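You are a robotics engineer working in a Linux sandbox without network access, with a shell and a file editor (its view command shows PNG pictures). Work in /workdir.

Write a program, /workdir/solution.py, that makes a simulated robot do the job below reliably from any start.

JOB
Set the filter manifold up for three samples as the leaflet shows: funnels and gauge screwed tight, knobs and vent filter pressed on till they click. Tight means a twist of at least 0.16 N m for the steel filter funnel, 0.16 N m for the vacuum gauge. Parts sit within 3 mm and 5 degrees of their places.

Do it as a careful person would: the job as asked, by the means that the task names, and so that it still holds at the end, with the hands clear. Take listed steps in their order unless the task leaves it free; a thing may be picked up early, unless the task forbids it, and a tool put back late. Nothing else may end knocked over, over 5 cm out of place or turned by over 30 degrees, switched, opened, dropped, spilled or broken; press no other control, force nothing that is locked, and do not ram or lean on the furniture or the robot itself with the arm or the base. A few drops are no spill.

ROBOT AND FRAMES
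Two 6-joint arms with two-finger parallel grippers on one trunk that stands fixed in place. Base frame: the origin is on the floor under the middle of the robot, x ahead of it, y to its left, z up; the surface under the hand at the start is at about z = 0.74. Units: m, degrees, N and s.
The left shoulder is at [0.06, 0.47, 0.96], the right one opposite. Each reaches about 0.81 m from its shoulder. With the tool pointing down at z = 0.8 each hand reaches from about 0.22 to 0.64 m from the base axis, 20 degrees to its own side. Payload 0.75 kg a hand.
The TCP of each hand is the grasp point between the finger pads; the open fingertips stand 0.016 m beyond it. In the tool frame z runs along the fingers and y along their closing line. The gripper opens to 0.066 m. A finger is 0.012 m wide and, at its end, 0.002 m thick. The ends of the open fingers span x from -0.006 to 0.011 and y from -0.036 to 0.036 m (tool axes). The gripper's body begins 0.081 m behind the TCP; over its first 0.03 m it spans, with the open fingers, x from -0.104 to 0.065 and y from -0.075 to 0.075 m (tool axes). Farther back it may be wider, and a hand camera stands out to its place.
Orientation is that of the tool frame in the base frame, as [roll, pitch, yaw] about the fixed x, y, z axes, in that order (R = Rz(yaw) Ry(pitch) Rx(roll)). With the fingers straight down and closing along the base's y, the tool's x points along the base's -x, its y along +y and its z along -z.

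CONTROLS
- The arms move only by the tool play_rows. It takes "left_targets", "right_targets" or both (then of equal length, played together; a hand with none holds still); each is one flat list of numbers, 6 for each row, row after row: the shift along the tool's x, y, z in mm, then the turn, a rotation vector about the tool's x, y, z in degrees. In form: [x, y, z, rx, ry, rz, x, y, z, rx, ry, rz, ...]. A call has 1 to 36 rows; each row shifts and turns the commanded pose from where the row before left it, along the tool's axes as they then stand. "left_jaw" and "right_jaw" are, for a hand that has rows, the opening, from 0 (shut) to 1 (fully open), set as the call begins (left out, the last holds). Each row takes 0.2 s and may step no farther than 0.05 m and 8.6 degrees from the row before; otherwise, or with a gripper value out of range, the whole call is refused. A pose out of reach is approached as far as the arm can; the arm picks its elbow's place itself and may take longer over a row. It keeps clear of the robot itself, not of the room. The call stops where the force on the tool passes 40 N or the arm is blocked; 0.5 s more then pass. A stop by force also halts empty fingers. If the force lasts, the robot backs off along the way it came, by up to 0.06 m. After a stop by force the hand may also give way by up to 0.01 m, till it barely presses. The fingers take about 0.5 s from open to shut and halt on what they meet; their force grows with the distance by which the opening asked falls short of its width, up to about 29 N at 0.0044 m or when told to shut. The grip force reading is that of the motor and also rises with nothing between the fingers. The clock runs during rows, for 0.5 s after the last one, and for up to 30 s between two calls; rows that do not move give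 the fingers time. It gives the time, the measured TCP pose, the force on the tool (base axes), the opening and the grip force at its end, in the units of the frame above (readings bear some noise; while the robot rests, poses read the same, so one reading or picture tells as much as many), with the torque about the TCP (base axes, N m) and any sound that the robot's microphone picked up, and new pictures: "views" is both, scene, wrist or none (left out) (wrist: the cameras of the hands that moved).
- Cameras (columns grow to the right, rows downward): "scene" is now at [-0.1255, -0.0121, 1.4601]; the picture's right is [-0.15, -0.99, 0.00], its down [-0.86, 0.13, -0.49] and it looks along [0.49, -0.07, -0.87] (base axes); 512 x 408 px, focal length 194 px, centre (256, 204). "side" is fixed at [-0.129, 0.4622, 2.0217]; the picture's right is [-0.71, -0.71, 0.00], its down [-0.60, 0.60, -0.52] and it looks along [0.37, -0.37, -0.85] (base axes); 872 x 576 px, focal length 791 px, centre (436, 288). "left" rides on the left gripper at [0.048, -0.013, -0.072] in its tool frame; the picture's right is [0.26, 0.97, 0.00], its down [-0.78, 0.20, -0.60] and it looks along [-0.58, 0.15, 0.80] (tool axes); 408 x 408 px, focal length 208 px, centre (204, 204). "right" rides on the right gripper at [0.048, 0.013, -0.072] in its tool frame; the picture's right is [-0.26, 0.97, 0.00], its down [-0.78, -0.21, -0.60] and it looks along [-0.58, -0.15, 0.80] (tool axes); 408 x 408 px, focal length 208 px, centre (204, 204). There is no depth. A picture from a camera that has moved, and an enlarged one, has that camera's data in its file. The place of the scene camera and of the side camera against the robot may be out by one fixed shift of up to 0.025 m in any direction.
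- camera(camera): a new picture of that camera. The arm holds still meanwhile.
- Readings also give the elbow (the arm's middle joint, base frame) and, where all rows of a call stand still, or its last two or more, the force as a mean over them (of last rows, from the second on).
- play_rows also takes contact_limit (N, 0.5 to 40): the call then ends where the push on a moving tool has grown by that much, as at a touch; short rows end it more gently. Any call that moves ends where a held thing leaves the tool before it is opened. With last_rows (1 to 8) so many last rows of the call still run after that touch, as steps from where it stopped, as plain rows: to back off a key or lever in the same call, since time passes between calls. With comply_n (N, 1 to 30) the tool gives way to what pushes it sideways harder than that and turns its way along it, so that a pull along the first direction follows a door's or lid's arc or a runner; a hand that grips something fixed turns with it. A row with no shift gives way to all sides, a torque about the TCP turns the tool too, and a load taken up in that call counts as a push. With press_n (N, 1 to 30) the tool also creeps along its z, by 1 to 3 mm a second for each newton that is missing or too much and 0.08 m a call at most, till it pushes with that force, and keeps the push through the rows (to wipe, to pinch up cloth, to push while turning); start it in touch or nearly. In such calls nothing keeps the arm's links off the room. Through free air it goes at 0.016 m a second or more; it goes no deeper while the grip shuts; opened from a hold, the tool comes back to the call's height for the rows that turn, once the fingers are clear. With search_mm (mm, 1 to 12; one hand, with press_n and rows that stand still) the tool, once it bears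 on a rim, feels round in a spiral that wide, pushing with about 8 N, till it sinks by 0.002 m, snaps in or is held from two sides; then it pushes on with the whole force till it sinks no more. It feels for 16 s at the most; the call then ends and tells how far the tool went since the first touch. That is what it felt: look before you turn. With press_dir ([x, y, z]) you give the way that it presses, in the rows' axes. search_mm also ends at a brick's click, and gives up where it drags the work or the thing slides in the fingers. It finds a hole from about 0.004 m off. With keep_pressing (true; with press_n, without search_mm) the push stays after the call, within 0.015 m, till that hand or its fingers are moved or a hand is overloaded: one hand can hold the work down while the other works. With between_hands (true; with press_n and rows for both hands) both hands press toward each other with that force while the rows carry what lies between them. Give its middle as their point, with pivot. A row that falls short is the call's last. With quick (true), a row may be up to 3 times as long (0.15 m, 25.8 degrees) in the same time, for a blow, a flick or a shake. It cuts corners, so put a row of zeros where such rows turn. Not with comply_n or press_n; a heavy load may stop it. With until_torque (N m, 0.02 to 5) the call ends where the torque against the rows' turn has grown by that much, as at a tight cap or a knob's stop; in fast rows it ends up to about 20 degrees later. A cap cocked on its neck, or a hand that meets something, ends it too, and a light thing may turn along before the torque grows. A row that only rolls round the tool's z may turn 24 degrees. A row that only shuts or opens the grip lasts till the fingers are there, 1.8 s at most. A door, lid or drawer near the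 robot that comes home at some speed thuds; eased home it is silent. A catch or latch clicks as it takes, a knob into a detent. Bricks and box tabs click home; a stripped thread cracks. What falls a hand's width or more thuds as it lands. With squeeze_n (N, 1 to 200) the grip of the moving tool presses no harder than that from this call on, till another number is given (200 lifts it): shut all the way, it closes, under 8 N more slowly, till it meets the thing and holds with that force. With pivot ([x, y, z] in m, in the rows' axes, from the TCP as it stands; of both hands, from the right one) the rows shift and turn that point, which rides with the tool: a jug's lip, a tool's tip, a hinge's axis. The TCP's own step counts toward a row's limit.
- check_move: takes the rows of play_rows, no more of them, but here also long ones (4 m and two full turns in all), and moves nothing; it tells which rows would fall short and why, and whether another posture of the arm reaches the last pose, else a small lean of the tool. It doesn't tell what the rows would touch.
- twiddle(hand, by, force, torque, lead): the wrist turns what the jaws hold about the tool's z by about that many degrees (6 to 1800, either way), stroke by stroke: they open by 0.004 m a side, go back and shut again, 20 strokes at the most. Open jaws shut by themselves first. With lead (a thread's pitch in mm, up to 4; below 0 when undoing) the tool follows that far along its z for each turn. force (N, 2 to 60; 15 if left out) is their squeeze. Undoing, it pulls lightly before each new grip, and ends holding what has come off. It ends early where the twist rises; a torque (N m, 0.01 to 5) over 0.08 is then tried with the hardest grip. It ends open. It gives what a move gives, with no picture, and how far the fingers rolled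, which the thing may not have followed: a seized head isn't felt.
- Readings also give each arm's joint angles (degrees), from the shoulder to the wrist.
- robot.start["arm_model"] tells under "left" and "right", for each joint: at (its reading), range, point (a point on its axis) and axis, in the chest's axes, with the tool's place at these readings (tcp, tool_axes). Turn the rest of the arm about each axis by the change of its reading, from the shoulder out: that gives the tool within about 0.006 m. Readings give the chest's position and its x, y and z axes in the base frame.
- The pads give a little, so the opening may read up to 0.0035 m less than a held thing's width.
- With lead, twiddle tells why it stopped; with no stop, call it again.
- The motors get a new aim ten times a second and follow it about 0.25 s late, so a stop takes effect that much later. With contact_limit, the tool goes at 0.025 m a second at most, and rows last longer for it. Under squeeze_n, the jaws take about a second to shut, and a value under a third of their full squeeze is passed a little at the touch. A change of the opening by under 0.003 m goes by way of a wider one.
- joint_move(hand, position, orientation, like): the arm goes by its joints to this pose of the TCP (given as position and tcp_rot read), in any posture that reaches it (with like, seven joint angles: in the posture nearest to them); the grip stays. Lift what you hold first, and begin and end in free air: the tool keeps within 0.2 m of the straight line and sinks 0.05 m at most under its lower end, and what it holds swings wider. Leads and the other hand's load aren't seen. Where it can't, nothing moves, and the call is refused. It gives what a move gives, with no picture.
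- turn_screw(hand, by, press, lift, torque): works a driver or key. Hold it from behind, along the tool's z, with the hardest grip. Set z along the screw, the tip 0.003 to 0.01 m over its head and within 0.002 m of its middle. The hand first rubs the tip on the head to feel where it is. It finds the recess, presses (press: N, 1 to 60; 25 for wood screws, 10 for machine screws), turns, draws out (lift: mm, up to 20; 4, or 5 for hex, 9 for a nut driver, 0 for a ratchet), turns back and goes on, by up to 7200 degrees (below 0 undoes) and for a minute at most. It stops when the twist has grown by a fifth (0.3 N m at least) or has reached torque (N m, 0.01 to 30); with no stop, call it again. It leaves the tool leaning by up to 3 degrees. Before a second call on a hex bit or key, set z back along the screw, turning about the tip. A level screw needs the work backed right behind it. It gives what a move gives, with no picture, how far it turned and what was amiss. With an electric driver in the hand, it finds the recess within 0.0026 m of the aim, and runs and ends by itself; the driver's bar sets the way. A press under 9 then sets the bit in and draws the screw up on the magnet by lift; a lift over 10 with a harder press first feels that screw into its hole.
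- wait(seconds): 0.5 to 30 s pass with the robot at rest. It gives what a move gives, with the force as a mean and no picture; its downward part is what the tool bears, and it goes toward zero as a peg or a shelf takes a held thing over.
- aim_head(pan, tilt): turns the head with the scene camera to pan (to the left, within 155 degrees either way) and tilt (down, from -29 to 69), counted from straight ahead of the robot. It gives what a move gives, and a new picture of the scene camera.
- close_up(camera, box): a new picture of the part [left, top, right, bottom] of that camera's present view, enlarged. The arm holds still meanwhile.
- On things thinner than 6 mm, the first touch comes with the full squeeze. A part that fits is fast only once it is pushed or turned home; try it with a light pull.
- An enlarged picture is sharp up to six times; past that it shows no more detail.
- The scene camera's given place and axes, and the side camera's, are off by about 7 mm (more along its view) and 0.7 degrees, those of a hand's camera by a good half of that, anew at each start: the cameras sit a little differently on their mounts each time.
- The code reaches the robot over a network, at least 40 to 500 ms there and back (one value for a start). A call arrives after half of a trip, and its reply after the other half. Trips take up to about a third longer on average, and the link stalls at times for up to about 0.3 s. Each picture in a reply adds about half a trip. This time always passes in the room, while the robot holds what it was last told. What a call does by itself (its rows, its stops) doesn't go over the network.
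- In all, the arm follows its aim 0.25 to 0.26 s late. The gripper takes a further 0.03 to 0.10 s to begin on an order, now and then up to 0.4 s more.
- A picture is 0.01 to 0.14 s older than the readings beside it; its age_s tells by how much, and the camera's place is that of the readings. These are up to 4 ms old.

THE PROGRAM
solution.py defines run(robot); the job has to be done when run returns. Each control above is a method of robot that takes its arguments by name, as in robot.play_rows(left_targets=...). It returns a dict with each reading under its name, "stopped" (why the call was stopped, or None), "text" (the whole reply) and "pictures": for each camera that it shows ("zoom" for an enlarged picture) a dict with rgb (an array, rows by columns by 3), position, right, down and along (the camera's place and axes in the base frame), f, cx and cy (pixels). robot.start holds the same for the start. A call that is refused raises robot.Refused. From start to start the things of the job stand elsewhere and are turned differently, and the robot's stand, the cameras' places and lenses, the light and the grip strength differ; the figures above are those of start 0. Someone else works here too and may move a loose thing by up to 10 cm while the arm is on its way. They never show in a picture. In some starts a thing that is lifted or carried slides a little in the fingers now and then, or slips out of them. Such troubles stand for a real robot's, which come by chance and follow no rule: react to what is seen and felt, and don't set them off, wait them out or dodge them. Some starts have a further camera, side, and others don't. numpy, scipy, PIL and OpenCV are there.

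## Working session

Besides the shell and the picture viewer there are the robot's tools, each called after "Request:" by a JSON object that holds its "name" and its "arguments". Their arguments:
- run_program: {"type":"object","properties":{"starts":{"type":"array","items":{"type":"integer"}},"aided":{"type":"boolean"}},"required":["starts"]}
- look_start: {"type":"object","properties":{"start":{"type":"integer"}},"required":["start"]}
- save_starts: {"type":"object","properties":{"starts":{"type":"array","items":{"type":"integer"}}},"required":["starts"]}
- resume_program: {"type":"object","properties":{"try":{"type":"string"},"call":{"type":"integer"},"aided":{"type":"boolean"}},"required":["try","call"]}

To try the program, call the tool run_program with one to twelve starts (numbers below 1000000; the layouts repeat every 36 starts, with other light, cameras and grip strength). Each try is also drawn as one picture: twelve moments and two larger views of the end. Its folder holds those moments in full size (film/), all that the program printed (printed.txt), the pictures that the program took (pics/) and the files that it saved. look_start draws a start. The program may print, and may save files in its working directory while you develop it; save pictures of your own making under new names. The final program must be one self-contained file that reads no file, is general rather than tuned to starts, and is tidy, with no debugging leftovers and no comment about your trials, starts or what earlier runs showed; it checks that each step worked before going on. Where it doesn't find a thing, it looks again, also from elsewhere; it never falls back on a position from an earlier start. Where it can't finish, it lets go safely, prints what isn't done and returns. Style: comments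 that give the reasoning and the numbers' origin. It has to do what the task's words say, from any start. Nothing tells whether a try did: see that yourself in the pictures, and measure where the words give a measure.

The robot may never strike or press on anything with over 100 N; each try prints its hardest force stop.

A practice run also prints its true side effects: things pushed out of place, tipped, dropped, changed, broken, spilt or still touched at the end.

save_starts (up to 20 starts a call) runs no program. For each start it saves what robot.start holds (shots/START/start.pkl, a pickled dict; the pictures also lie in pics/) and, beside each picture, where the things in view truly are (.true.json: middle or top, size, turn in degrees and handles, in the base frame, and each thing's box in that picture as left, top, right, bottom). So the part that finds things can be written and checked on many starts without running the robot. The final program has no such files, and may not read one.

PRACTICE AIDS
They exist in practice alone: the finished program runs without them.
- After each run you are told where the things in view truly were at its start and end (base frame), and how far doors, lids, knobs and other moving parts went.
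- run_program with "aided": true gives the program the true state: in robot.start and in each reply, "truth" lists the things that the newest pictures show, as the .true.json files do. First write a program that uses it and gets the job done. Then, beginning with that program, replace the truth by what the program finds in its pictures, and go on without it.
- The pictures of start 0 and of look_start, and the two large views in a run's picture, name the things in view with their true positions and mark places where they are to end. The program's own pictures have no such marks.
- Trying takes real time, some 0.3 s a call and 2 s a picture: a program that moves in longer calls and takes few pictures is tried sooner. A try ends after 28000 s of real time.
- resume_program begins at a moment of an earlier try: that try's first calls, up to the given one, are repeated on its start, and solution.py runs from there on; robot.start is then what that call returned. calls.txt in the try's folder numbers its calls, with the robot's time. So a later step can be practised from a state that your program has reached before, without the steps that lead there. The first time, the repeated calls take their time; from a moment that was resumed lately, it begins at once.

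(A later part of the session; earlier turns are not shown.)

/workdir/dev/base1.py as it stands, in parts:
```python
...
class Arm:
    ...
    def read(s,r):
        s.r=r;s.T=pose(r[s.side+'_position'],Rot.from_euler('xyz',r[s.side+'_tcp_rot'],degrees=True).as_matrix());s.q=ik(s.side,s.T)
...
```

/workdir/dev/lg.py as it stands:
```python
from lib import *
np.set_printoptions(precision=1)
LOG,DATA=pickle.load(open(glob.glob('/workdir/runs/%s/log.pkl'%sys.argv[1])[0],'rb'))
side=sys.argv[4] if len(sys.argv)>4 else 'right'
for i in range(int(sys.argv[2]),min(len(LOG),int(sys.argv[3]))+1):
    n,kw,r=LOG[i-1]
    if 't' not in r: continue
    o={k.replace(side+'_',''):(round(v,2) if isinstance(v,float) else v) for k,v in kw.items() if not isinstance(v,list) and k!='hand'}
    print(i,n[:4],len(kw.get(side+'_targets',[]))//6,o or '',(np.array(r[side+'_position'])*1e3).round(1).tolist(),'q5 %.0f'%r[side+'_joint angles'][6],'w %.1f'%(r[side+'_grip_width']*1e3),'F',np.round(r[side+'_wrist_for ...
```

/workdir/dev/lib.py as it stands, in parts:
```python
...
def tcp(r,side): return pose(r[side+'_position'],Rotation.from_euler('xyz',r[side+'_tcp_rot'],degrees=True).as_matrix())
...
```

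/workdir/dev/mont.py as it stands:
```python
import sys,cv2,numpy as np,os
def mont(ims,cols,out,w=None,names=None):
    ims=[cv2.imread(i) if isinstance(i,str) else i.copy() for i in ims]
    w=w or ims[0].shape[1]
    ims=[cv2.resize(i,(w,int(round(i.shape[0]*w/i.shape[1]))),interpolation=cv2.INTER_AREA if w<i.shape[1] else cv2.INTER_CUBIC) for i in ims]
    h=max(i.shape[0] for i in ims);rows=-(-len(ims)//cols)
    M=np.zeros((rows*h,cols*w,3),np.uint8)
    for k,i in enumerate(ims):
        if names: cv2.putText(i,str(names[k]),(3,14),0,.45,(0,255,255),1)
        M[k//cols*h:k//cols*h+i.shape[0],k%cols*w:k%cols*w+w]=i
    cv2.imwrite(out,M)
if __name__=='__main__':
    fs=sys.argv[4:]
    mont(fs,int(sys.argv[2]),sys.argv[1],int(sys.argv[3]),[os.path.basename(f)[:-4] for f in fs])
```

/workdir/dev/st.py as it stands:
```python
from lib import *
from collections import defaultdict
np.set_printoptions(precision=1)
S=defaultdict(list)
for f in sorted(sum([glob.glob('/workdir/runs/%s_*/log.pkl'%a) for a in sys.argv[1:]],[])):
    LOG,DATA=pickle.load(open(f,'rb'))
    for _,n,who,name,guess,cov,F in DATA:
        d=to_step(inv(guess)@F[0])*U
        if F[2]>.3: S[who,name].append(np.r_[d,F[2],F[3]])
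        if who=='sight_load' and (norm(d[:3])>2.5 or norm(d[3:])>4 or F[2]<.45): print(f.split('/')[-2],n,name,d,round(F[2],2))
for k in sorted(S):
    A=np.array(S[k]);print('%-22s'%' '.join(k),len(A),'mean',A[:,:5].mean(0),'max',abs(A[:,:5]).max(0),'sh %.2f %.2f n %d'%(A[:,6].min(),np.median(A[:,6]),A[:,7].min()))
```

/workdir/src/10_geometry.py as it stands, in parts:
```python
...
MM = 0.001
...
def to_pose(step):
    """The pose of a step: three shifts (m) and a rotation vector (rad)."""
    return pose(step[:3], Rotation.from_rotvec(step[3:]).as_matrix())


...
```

```bash
cd /workdir/dev && cat > t21.py <<'E'
from lib import *
np.set_printoptions(precision=0)
for d in sorted(glob.glob('/workdir/runs/%s_*'%sys.argv[1])):
    LOG,DATA=pickle.load(open(d+'/log.pkl','rb'))
    for i,(n,kw,r) in enumerate(LOG):
        if r.get('stopped') and 'left the tool' in r['stopped']:
            side='left' if 'left_targets' in kw else 'right'
            print(d[-10:],i+1,'rows',len(kw[side+'_targets'])//6,r['stopped'][:20],'from',np.array(LOG[i-1][2][side+'_position'])*1e3,'to',np.array(r[side+'_position'])*1e3,r.get('heard'),[x[2].get('heard') for x in LOG[i+1:i+5]])
            before={}
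            for _,_,q in LOG[:i]:
                for t in q.get('truth') or []: before[(t['name'],tuple(np.round(t['centre'],2)))]=1
            seen=set()
            for _,_,q in LOG[i:i+14]:
                for t in q.get('truth') or []:
                    k=(t['name'],tuple(np.round(t['centre'],2)))
                    if k not in before and k not in seen: seen.add(k);print('    ',t)
E
python t21.py 015; python st.py 015 | tail -25 | cut -c1-200
```

```text
015_start0 312 rows 20 stopped in row 12 (r from [268.  -1. 757.] to [ 363. -105.  862.] None [None, None, None, None]
     {'name': 'green membrane holder', 'centre': [0.277, -0.014, 0.745], 'size': [0.044, 0.044, 0.011], 'yaw': 179.0, 'tilt': 0, 'foot_top_z': [0.74, 0.751]}
015_start4 172 rows 16 stopped in row 16 (l from [349. 193. 757.] to [304.  28. 779.] None [None, None, None, None]
     {'name': 'steel filter support', 'centre': [0.326, 0.084, 0.746], 'size': [0.044, 0.044, 0.013], 'yaw': 115.0, 'tilt': 0, 'foot_top_z': [0.74, 0.753]}
015_start4 335 rows 33 stopped in row 12 (r from [ 510. -592.  761.] to [ 508. -586.  972.] None [None, None, None, None]
     {'name': 'steel filter funnel', 'centre': [0.618, 0.152, 0.786], 'size': [0.058, 0.057, 0.092], 'yaw': -55.0, 'tilt': 0, 'foot_top_z': [0.74, 0.832]}
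inspect funnel         30 mean [-0.   0.1  0.2 -0.1  0. ] max [1.5 1.4 1.  0.8 1.1] sh 0.53 0.70 n 155
inspect gauge          10 mean [ 0.  -0.6 -0.1 -0.8  0.3] max [0.5 1.1 0.3 1.6 0.7] sh 0.74 0.87 n 122
inspect holder         30 mean [0.  0.2 0.3 0.3 0.6] max [1.7 0.8 1.4 2.9 2. ] sh 0.62 0.73 n 115
inspect knob           30 mean [-0.2 -0.1 -0.4 -0.1  0.3] max [0.9 0.3 1.8 0.8 1.8] sh 0.76 0.93 n 56
inspect lid            30 mean [-0.1  0.  -0.2  0.1 -0.1] max [0.6 0.7 0.8 0.3 0.6] sh 0.64 0.77 n 88
inspect ring           30 mean [ 0.1 -0.   0.5  0.3 -0.5] max [1.  0.9 1.3 1.2 1.8] sh 0.76 0.88 n 121
inspect support        30 mean [ 0.1  0.1 -0.2 -0.4 -0.3] max [0.7 0.6 0.9 1.7 1.5] sh 0.49 0.67 n 123
inspect vent           10 mean [ 0.   0.1  0.9  0.5 -0.1] max [0.3 0.8 1.7 2.5 1. ] sh 0.71 0.81 n 54
look funnel            92 mean [ 0.1  0.1  0.3  0.  -0. ] max [2.6 1.7 6.1 1.2 2.6] sh 0.47 0.63 n 124
look gauge             21 mean [ 0.1  0.1  0.1  0.2 -0.1] max [0.7 0.4 0.9 1.3 0.4] sh 0.64 0.77 n 125
look holder            83 mean [-0.1  0.1  0.   0.1  0.1] max [1.5 0.3 3.4 0.8 2.8] sh 0.60 0.77 n 111
look knob              61 mean [ 0.  -0.  -0.   0.3  0.2] max [1.  0.4 4.3 1.5 5.3] sh 0.62 0.83 n 40
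look lid               65 mean [ 0.1  0.1  0.7  0.1 -0. ] max [1.6 0.3 9.4 0.9 0.8] sh 0.48 0.69 n 84
look ring              62 mean [ 0.   0.  -0.1 -0.2 -0.1] max [1.  0.3 3.7 0.7 2. ] sh 0.65 0.85 n 104
look support           81 mean [-0.1  0.   0.2 -0.   0.1] max [1.6 0.2 6.1 0.8 2.8] sh 0.45 0.73 n 124
look vent              21 mean [ 0.1  0.1 -0.1 -0.   0.1] max [0.4 0.3 3.8 0.3 0.7] sh 0.70 0.82 n 55
sight_manifold         620 mean [-0.1 -0.5 -0.1 -0.   0. ] max [27.6 27.9 13.9  3.4  4.2] sh 0.48 0.67 n 112
sight_part funnel      110 mean [-0.5 -0.1 -0.  -0.   0. ] max [4.2 3.1 1.5 0.5 0.6] sh 0.53 0.68 n 108
sight_part gauge       22 mean [-0.3 -0.3  0.1 -0.  -0. ] max [3.2 2.9 1.4 0.2 0.2] sh 0.73 0.82 n 114
sight_part holder      106 mean [-0.3 -0.3  0.1 -0.   0. ] max [4.7 4.8 2.3 0.4 0.2] sh 0.73 0.82 n 103
sight_part knob        60 mean [ 0.7 -0.2 -0.1 -0.1 -0.1] max [12.1  5.9  2.2  0.6  0.5] sh 0.84 0.94 n 38
sight_part lid         60 mean [ 0.5  0.6  0.3  0.  -0. ] max [4.8 4.2 3.3 0.2 0.3] sh 0.75 0.85 n 95
sight_part ring        62 mean [ 0.3  0.8  0.4 -0.  -0. ] max [5.2 5.  3.  0.1 0.1] sh 0.73 0.93 n 114
sight_part support     92 mean [-0.  -0.2 -0.  -0.   0. ] max [7.8 3.1 1.7 0.3 0.3] sh 0.59 0.73 n 158
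sight_part vent        20 mean [ 0.1 -0.   0.5 -0.  -0. ] max [2.1 3.1 2.3 0.1 0.2] sh 0.76 0.86 n 67
```

```bash
cd /workdir && grep -n -B2 -A6 "check -5 0.15" runs/015_start0/printed.txt | cut -c1-150 | head -30; n=$(grep -A6 "check -5 0.15" runs/015_start0/printed.txt | grep SCREWED | sed 's/#\([0-9]*\).*/\1/'); cd dev; python lg.py 015_start0 $((n-14)) $((n+3))
```

```text
232-   #460 fit sight_manifold  sh 0.65 n 366 sur 1.2 [-0.3 -0.5  0.3 -0.   0.1  0. ]
233-#464 t=1006 LOWERED funnel off [-0.   0.2  6.2] lean 0.2 w 55.4 g 29 F [-0.6, -1.0, 5.5] tw -0.00
234:  check -5 0.15 False
235-   #481 t=1066 play_rows: STOP stopped in row 4 (right hand): the torque grew by the amount asked; the commanded pose is now the measured one
236-  check -20 0.26 False
237-   #484 t=1070 play_rows: STOP stopped in row 4 (right hand): the torque grew by the amount asked; the commanded pose is now the measured one
238-  check -39 0.48 False
239-#486 t=1072 SCREWED off [ 0.9 22.4  1.6] lean 2.8 w 46.0 g 15 F [12.8, 17.6, 0.3] tw 0.48
240-   #490 fit sight_manifold  sh 0.63 n 454 sur 0.5 [-0.4 -0.3  0.3 -0.1  0.1 -0.1]
472 play 23 {'until_torque': 0.25} [433.7, -192.8, 885.5] q5 154 w 55.7 F [-3, -1, 0] Mz 0.06  
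473 play 3 {'squeeze_n': 200, 'jaw': 1.0} [434.0, -192.5, 885.6] q5 154 w 66.0 F [0, -1, -1] Mz -0.01  
474 play 36  [435.8, -191.6, 883.7] q5 -56 w 66.0 F [0, 1, -1] Mz 0.02  
475 play 21  [435.4, -190.8, 884.4] q5 -160 w 66.0 F [3, 2, 0] Mz -0.05  
476 play 5 {'squeeze_n': 18, 'jaw': 0.0} [435.3, -191.3, 884.4] q5 -161 w 55.4 F [3, 3, -1] Mz 0.0  
477 play 23 {'until_torque': 0.25} [433.7, -192.5, 882.5] q5 -1 w 55.4 F [-6, -3, 6] Mz 0.09  
478 play 9 {'until_torque': 0.25} [433.5, -191.5, 881.6] q5 60 w 55.4 F [-2, 0, 8] Mz 0.11  
479 play 4 {'until_torque': 0.25} [433.4, -191.0, 881.6] q5 86 w 55.4 F [-2, -1, 0] Mz 0.34  
480 play 1  [432.4, -189.1, 881.3] q5 90 w 55.2 F [-2, 1, 6] Mz 0.15  
481 play 4 {'until_torque': 0.25} [429.2, -181.0, 881.4] q5 102 w 52.2 F [2, 2, -1] Mz -0.25 STOP 
482 join 0  [429.3, -180.9, 881.4] q5 102 w 52.2 F [1, 1, 1] Mz -0.12  
483 play 1  [429.2, -179.4, 881.4] q5 106 w 50.6 F [2, 8, 2] Mz 0.26  
484 play 4 {'until_torque': 0.25} [432.2, -173.4, 883.0] q5 121 w 47.8 F [1, 2, 0] Mz -0.04 STOP 
485 join 0  [432.1, -173.3, 883.0] q5 121 w 47.6 F [2, 0, 0] Mz 0.02  
486 play 1  [432.2, -172.1, 883.6] q5 125 w 46.0 F [13, 18, 0] Mz 0.49  
487 join 0  [433.3, -170.2, 883.7] q5 125 w 45.1 F [5, 4, 0] Mz -0.04  
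488 play 3 {'squeeze_n': 200, 'jaw': 1.0} [431.9, -171.5, 883.7] q5 125 w 66.0 F [0, 1, 0] Mz 0.03  
489 play 9  [432.9, -171.7, 922.5] q5 125 w 66.0 F [0, 0, -2] Mz -0.04  
```

```bash
cd /workdir/dev && cat > t22.py <<'E'
from lib import *
np.set_printoptions(precision=0)
for d in sorted(glob.glob('/workdir/runs/%s_*'%sys.argv[1])):
    LOG,DATA=pickle.load(open(d+'/log.pkl','rb'))
    last=None;out=[];F=0
    for i,(n,kw,r) in enumerate(LOG):
        if n=='play_rows':
            side='left' if 'left_targets' in kw else 'right'
            rows=np.reshape(kw[side+'_targets'],(-1,6))
            F=max(F,norm(r[side+'_wrist_force']))
            if last[side+'_grasp_force']>8 and len(rows)>9 and 'until_torque' not in kw and side+'_jaw' not in kw:
                T=tcp(last,side);z=[]
                for s in rows: T=T@to_pose(np.r_[s[:3]*MM,np.radians(s[3:])]);z.append(T[2,3])
                if abs(rows[:,:2]).sum()>30: out.append('%s%d%s'%(side[0],(max(z)-.755)*100,'(#%d)'%(i+1) if max(z)>.95 and last[side+'_grip_width']<.05 and last[side+'_grip_width']>.02 else ''))
        if 'left_position' in r: last=r
    print(d[-7:],'F%.0f'%F,' '.join(out))
E
python t22.py 015; cd ..; ls runs/015_start4/pics | head -20
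```

```text
_start0 F22 r12 r11 r10 r12 r11 r14 l3 r10 l6 r10 l5 r12 l5 r11 l10 r10 r12 r14 r14 r14 r20 l11 r21 l13 r20 r21 r21 r20
_start1 F13 r11 r10 r11 r13 r11 r10 r13 l3 r13 l3 r13 l3 r13 r20(#275) r14 r14 r13 r19 l14 r19 l10 r21 r24 r19 r22
start10 F14 r11 r11 r11 r12 r11 r12 l14 r13 l13 r13 r12 r14 l11 r12 r22(#288) r14 r11 l19 r20 l8 r23 r17 r21 r21 r21 r21
start11 F14 r11 r12 r11 r13 r20(#127) r18 r13 r13 l5 r12 l13 r13 l11 l7 r13 r12 r13 r14 r13 r13 r21 l10 r20 l14 r21 r21 r21 r21
start13 F12 r21(#22) r21(#23) r18 r17 r7 r10 r11 r11 l4 r13 l2 r14 r11 l3 r13 l3 r12 r14 r14 r15 l11 r21 l11 r23 l13 r23 r21 r20 r21
_start2 F14 r12 r11 r10 r12 r11 r14 r12 r15 r13 l7 r13 l14 r12 r13 r14 r13 l13 r21 l13 r20 r19 r20 r21 r20 r20
start39 F14 r11 r10 r11 r11 r14 r12 r12 l6 r12 l7 r9 r14 l8 r12 l9 r12 r15 r14 r14 r21 l13 r21 l13 r21 r21 r20 r23
_start4 F13 r11 r22(#43) r20(#44) r7 r27(#78) r22(#93) r11 r14 l3 r12 l4 r13 r12 l5 r13 l4 r13 r13 r23(#335) r22(#355) r12 l10 r21 l9 r22 l10 r21 r21 r21 r21
start44 F18 r12 r11 r10 r12 r12 r12 l5 r13 l5 r13 l12 r12 r11 l9 r11 r10 r14 r14 r14 l10 r21 l13 r21 r23 r21 r21 r22 r31
_start6 F13 r11 r10 r11 r8 r11 r11 r14 l3 r14 l5 r13 l4 r12 l2 r13 l3 r13 r21(#323) r14 r14 r20 l10 r23 r21 r22 r21 r21 r21
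000_left.json
000_left.png
000_right.json
000_right.png
000_scene.json
000_scene.png
000_side.json
000_side.png
003_scene.json
003_scene.png
004_zoom.json
004_zoom.png
005_zoom.json
005_zoom.png
006_zoom.json
006_zoom.png
007_zoom.json
007_zoom.png
008_zoom.json
008_zoom.png
```

```bash
cd /workdir/dev && cat > t23.py <<'E'
from lib import *
for d in sorted(glob.glob('/workdir/runs/%s_*'%sys.argv[1])):
    if not os.path.exists(d+'/log.pkl'): continue
    L=pickle.load(open(d+'/log.pkl','rb'));LOG=L[0] if isinstance(L,tuple) else L
    o=[]
    for i,x in enumerate(LOG):
        try: n,kw,r=x
        except: continue
        if isinstance(r,dict) and r.get('heard'):
            o.append('%d%s%s:%s'%(i+1,'' if n=='play_rows' else n[0],'P%d'%kw['press_n'] if 'press_n' in kw else 'J' if 'squeeze_n' in kw else '',r['heard']))
    if o: print(d[14:],' '.join(o))
E
python t23.py '0*'; cd ..; grep -h "LOWERED knob\|LOWERED vent\|PRESSED" runs/015_start{6,4,13}/printed.txt | tr -s ' ' | cut -c1-120; grep -h "inspect knob" runs/015_start6/printed.txt
```

```text
010_start0 55:snap 82:snap
011_start0 8:pop
012_start3 26:snap
014_start0 26:snap 46:snap 66:snap
014_start1 27:snap 46:snap 64:snap 140:snap
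014_start10 26:snap 43:snap 62:snap 145:snap
014_start11 29P10:snap 50P10:snap 67P10:snap 151:snap
014_start12 26:snap 47P10:snap 63:snap 201:snap
014_start2 29:snap 47:snap 65:snap 141:snap
014_start5 26:snap 43:snap 61:snap 177:snap
014_start6 26:snap 206:snap
015_start0 27:snap 59P9:snap 78P9:snap 141:snap
015_start1 27P9:snap 43:snap 63:snap 122:snap
015_start10 29P9:snap 57:snap 76:snap 134:snap
015_start11 29P9:snap 46:snap 63:snap 133:snap
015_start13 28:snap 48:snap 66:snap 138:snap
015_start2 30P9:snap 48:snap 66:snap 126:snap
015_start39 28:snap 60P9:snap 78:snap 137:snap
015_start4 30:snap 49:snap 66:snap 140:snap
015_start44 32P13:snap 52P5:snap 70:snap 130:snap
015_start6 28:snap 49:snap 68:snap 71J:pop 126:snap
#28 t=86 LOWERED knob off [-0.4 0.1 -0.9] lean 0.1 w 22.1 g 33 F [0.3, -2.0, 6.2] tw -0.03
#30 t=89 PRESSED snap off [-0.4 0.1 -1.1] lean 0.1 w 22.1 g 33 F [0.6, -0.3, -4.0] tw 0.04
#49 t=125 LOWERED knob off [ 0.1 -0.3 -0.7] lean 0.1 w 22.2 g 33 F [0.3, -0.4, 6.7] tw 0.03
#51 t=128 PRESSED snap off [-0. -0.1 -0.9] lean 0.0 w 22.2 g 33 F [0.5, -0.8, 1.0] tw -0.03
#68 t=164 LOWERED knob off [ 0.8 -0. -1.4] lean 0.3 w 22.2 g 33 F [1.6, 1.5, 3.3] tw 0.05
#70 t=166 PRESSED snap off [ 0.9 0.1 -1.4] lean 0.3 w 22.2 g 33 F [2.0, 0.5, -3.9] tw 0.03
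#126 t=319 LOWERED vent off [ 0.2 -0.1 0. ] lean 0.2 w 30.2 g 33 F [-1.0, -1.3, 7.5] tw -0.10
#128 t=322 PRESSED snap off [ 0.2 -0.1 -0. ] lean 0.2 w 30.2 g 33 F [-2.9, 0.3, 3.9] tw -0.08
#30 t=100 LOWERED knob off [-0.7 -0.1 -1. ] lean 0.1 w 22.0 g 33 F [-0.2, -2.5, 6.7] tw -0.02
#32 t=103 PRESSED snap off [-0.7 -0.1 -1.1] lean 0.1 w 22.2 g 33 F [0.6, 0.0, -0.3] tw 0.03
#49 t=156 LOWERED knob off [ 0.6 0.1 -1.7] lean 0.2 w 22.0 g 34 F [-2.3, 0.2, 5.3] tw 0.03
#51 t=160 PRESSED snap off [ 0.3 -0.1 -1.9] lean 0.2 w 22.0 g 33 F [-2.2, -0.2, 0.2] tw 0.05
#66 t=197 LOWERED knob off [ 0.6 -0.2 -0.8] lean 0.3 w 22.0 g 33 F [-0.8, -0.6, 3.5] tw -0.05
#68 t=200 PRESSED snap off [ 0.4 0. -0.8] lean 0.4 w 22.0 g 33 F [1.9, 0.0, -3.2] tw -0.05
#140 t=408 LOWERED vent off [ 0.1 -0.1 -0.1] lean 0.1 w 30.2 g 33 F [-1.5, -0.3, 8.6] tw -0.08
#142 t=411 PRESSED snap off [ 0. -0.1 -0.1] lean 0.1 w 30.2 g 33 F [-0.1, 1.2, 3.5] tw -0.00
#28 t=88 LOWERED knob off [-0.2 0.1 -0.6] lean 0.2 w 22.0 g 30 F [-2.7, 0.0, 4.0] tw 0.04
#30 t=91 PRESSED snap off [-0.4 0. -0.9] lean 0.2 w 22.0 g 30 F [0.0, 0.8, 2.5] tw -0.04
#48 t=141 LOWERED knob off [ 0.1 -0.2 -0.9] lean 0.2 w 22.3 g 30 F [0.0, -0.4, 5.0] tw 0.04
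#50 t=144 PRESSED snap off [-0. -0.1 -1. ] lean 0.4 w 22.3 g 30 F [0.8, -0.4, -1.0] tw 0.03
#66 t=181 LOWERED knob off [ 0.1 -0. -1.1] lean 0.2 w 22.0 g 30 F [0.2, 0.2, 6.7] tw -0.03
#68 t=184 PRESSED snap off [ 0.2 -0.1 -1.1] lean 0.3 w 22.0 g 30 F [-1.4, 0.2, 2.1] tw 0.02
#138 t=380 LOWERED vent off [ 0.4 -0.1 -0.2] lean 0.1 w 30.2 g 30 F [-0.6, -2.0, 6.7] tw 0.03
#140 t=383 PRESSED snap off [ 0.5 -0.2 -0.4] lean 0.1 w 30.2 g 30 F [-2.0, 0.3, 5.2] tw 0.04
   #33 fit inspect knob sh 0.90 n 66 sur 0.5 [ 0.1  0.1 -0.6  0.4 -0.5  0.2]
   #54 fit inspect knob sh 0.92 n 67 sur 0.4 [-0.  -0.2 -0.4 -0.6  0.1 -0. ]
   #73 fit inspect knob sh 0.93 n 69 sur 0.4 [-0.  -0.3 -0.4  0.   0.3  0. ]
```

```bash
cd /workdir/dev && python lg.py 015_start44 25 36; python lg.py 015_start44 49 57; python lg.py 011_start0 1 14
```

```text
26 play 5  [375.1, -152.4, 809.8] q5 -133 w 22.0 F [1, 1, 1] Mz 0.0  
27 play 6  [375.5, -152.9, 799.4] q5 -132 w 22.0 F [0, 1, 3] Mz 0.01  
28 play 5 {'press_n': 9} [375.9, -152.5, 798.7] q5 -132 w 22.0 F [-3, -1, 12] Mz 0.02  
29 join 0  [375.8, -152.5, 799.0] q5 -133 w 22.0 F [-1, -1, 4] Mz -0.02  
30 play 5  [375.7, -152.6, 802.6] q5 -133 w 22.0 F [-1, 0, -3] Mz 0.0  
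31 play 4  [375.6, -152.9, 798.9] q5 -133 w 22.0 F [-1, -2, 3] Mz -0.04  
32 play 5 {'press_n': 13} [375.5, -152.6, 797.6] q5 -133 w 22.0 F [-5, -5, 16] Mz -0.05  snap
33 join 0  [375.3, -152.6, 797.8] q5 -133 w 22.0 F [-1, -1, 3] Mz 0.02  
34 play 3 {'squeeze_n': 200, 'jaw': 0.61} [376.0, -152.1, 797.9] q5 -133 w 40.0 F [0, 1, -1] Mz 0.02  
35 play 8  [375.5, -152.2, 826.4] q5 -132 w 40.0 F [0, 0, -2] Mz 0.03  
49 play 4  [382.8, -247.7, 809.6] q5 39 w 22.3 F [1, 0, 1] Mz 0.01  
50 play 4  [382.5, -246.5, 809.7] q5 39 w 22.3 F [3, 2, -1] Mz -0.01  
51 play 6  [383.2, -247.1, 803.5] q5 39 w 22.3 F [-3, -3, 12] Mz -0.01  
52 play 6 {'press_n': 5} [382.7, -247.5, 797.6] q5 39 w 22.3 F [-2, -1, 6] Mz 0.02  snap
53 join 0  [382.5, -247.5, 797.7] q5 39 w 22.3 F [1, 0, 1] Mz 0.02  
54 play 5 {'press_n': 9} [382.8, -247.5, 797.5] q5 39 w 22.3 F [-6, -4, 16] Mz 0.06  
55 join 0  [382.5, -247.6, 797.7] q5 39 w 22.3 F [1, 0, 1] Mz -0.01  
56 play 3 {'squeeze_n': 200, 'jaw': 0.61} [382.8, -247.5, 797.7] q5 39 w 40.3 F [2, 1, -1] Mz 0.0  
57 play 8  [381.6, -247.8, 826.4] q5 38 w 40.3 F [0, -1, -2] Mz 0.02  
1 join 0  [378.6, -97.1, 789.0] q5 90 w 21.6 F [-1, 0, 0] Mz 0.04  
2 play 3  [378.5, -97.1, 789.3] q5 90 w 21.6 F [1, 2, -9] Mz 0.03  
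3 play 4  [378.3, -97.1, 789.3] q5 90 w 21.6 F [5, 7, -8] Mz -0.04  
4 play 4  [378.4, -97.2, 789.4] q5 90 w 21.6 F [1, 1, -12] Mz -0.01  
5 play 5  [378.4, -97.2, 789.4] q5 90 w 21.6 F [1, 2, -14] Mz 0.01  
6 play 5  [378.3, -97.2, 789.4] q5 90 w 21.6 F [3, 3, -16] Mz 0.01  
7 play 6  [376.6, -98.1, 789.5] q5 90 w 21.6 F [1, 3, -16] Mz -0.02  
8 play 6  [374.5, -99.3, 790.7] q5 90 w 21.6 F [0, 3, -15] Mz 0.06  pop
9 play 8  [378.8, -96.8, 814.5] q5 90 w 21.2 F [0, -1, -2] Mz 0.02  
```

```bash
cd /workdir/dev && cat > t24.py <<'E'
from lib import *
import re
np.set_printoptions(precision=0)
for d in sorted(glob.glob('/workdir/runs/%s_*'%sys.argv[1])):
    LOG,DATA=pickle.load(open(d+'/log.pkl','rb'))
    txt=open(d+'/printed.txt').read()
    for m in re.finditer(r'#(\d+) t=\d+ TROUBLE the (.*) is not where',txt):
        n=int(m[1]);name=m[2]
        plan=re.findall(r'PLAN \w+ cost.*?\[ *(\S+) +(\S+?) *\]',txt[:m.start()])[-1];p=np.array(plan,float)/1e3
        hist=[];prev=None
        for i,(nm,kw,r) in enumerate(LOG[:n+8]):
            c=[t for t in r.get('truth') or [] if t['name'].endswith(name) and norm(t['centre'][:2]-p)<.125 and t['centre'][2]<.8]
            if c: hist.append((i+1,[tuple(t['centre'][:2]) for t in c]))
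        print(d[-7:],n,name,plan)
        seen={}
        for i,cs in hist:
            for c in cs: seen.setdefault(c,[]).append(i)
        for c,v in seen.items(): print('    ',c,v[0],v[-1])
E
python t24.py 015
```

```text
_start0 35 valve knob ('268.3', '-543.4')
start10 35 valve knob ('499.9', '-526.1')
     (0.514, -0.516) 1 33
     (0.46, -0.546) 34 43
start11 110 vent filter ('634.5', '-218.1')
start13 73 vacuum gauge ('279.3', '-83.4')
_start2 216 membrane holder ('314.3', '-74.9')
     (0.302, -0.097) 208 209
     (0.301, -0.097) 210 213
     (0.301, -0.096) 214 214
     (0.324, -0.045) 215 224
start39 36 valve knob ('518.6', '-483.2')
     (0.5, -0.499) 1 33
     (0.446, -0.444) 34 34
     (0.445, -0.443) 35 44
_start6 407 funnel ('441.1', '246.3')
     (0.498, 0.274) 411 415
```

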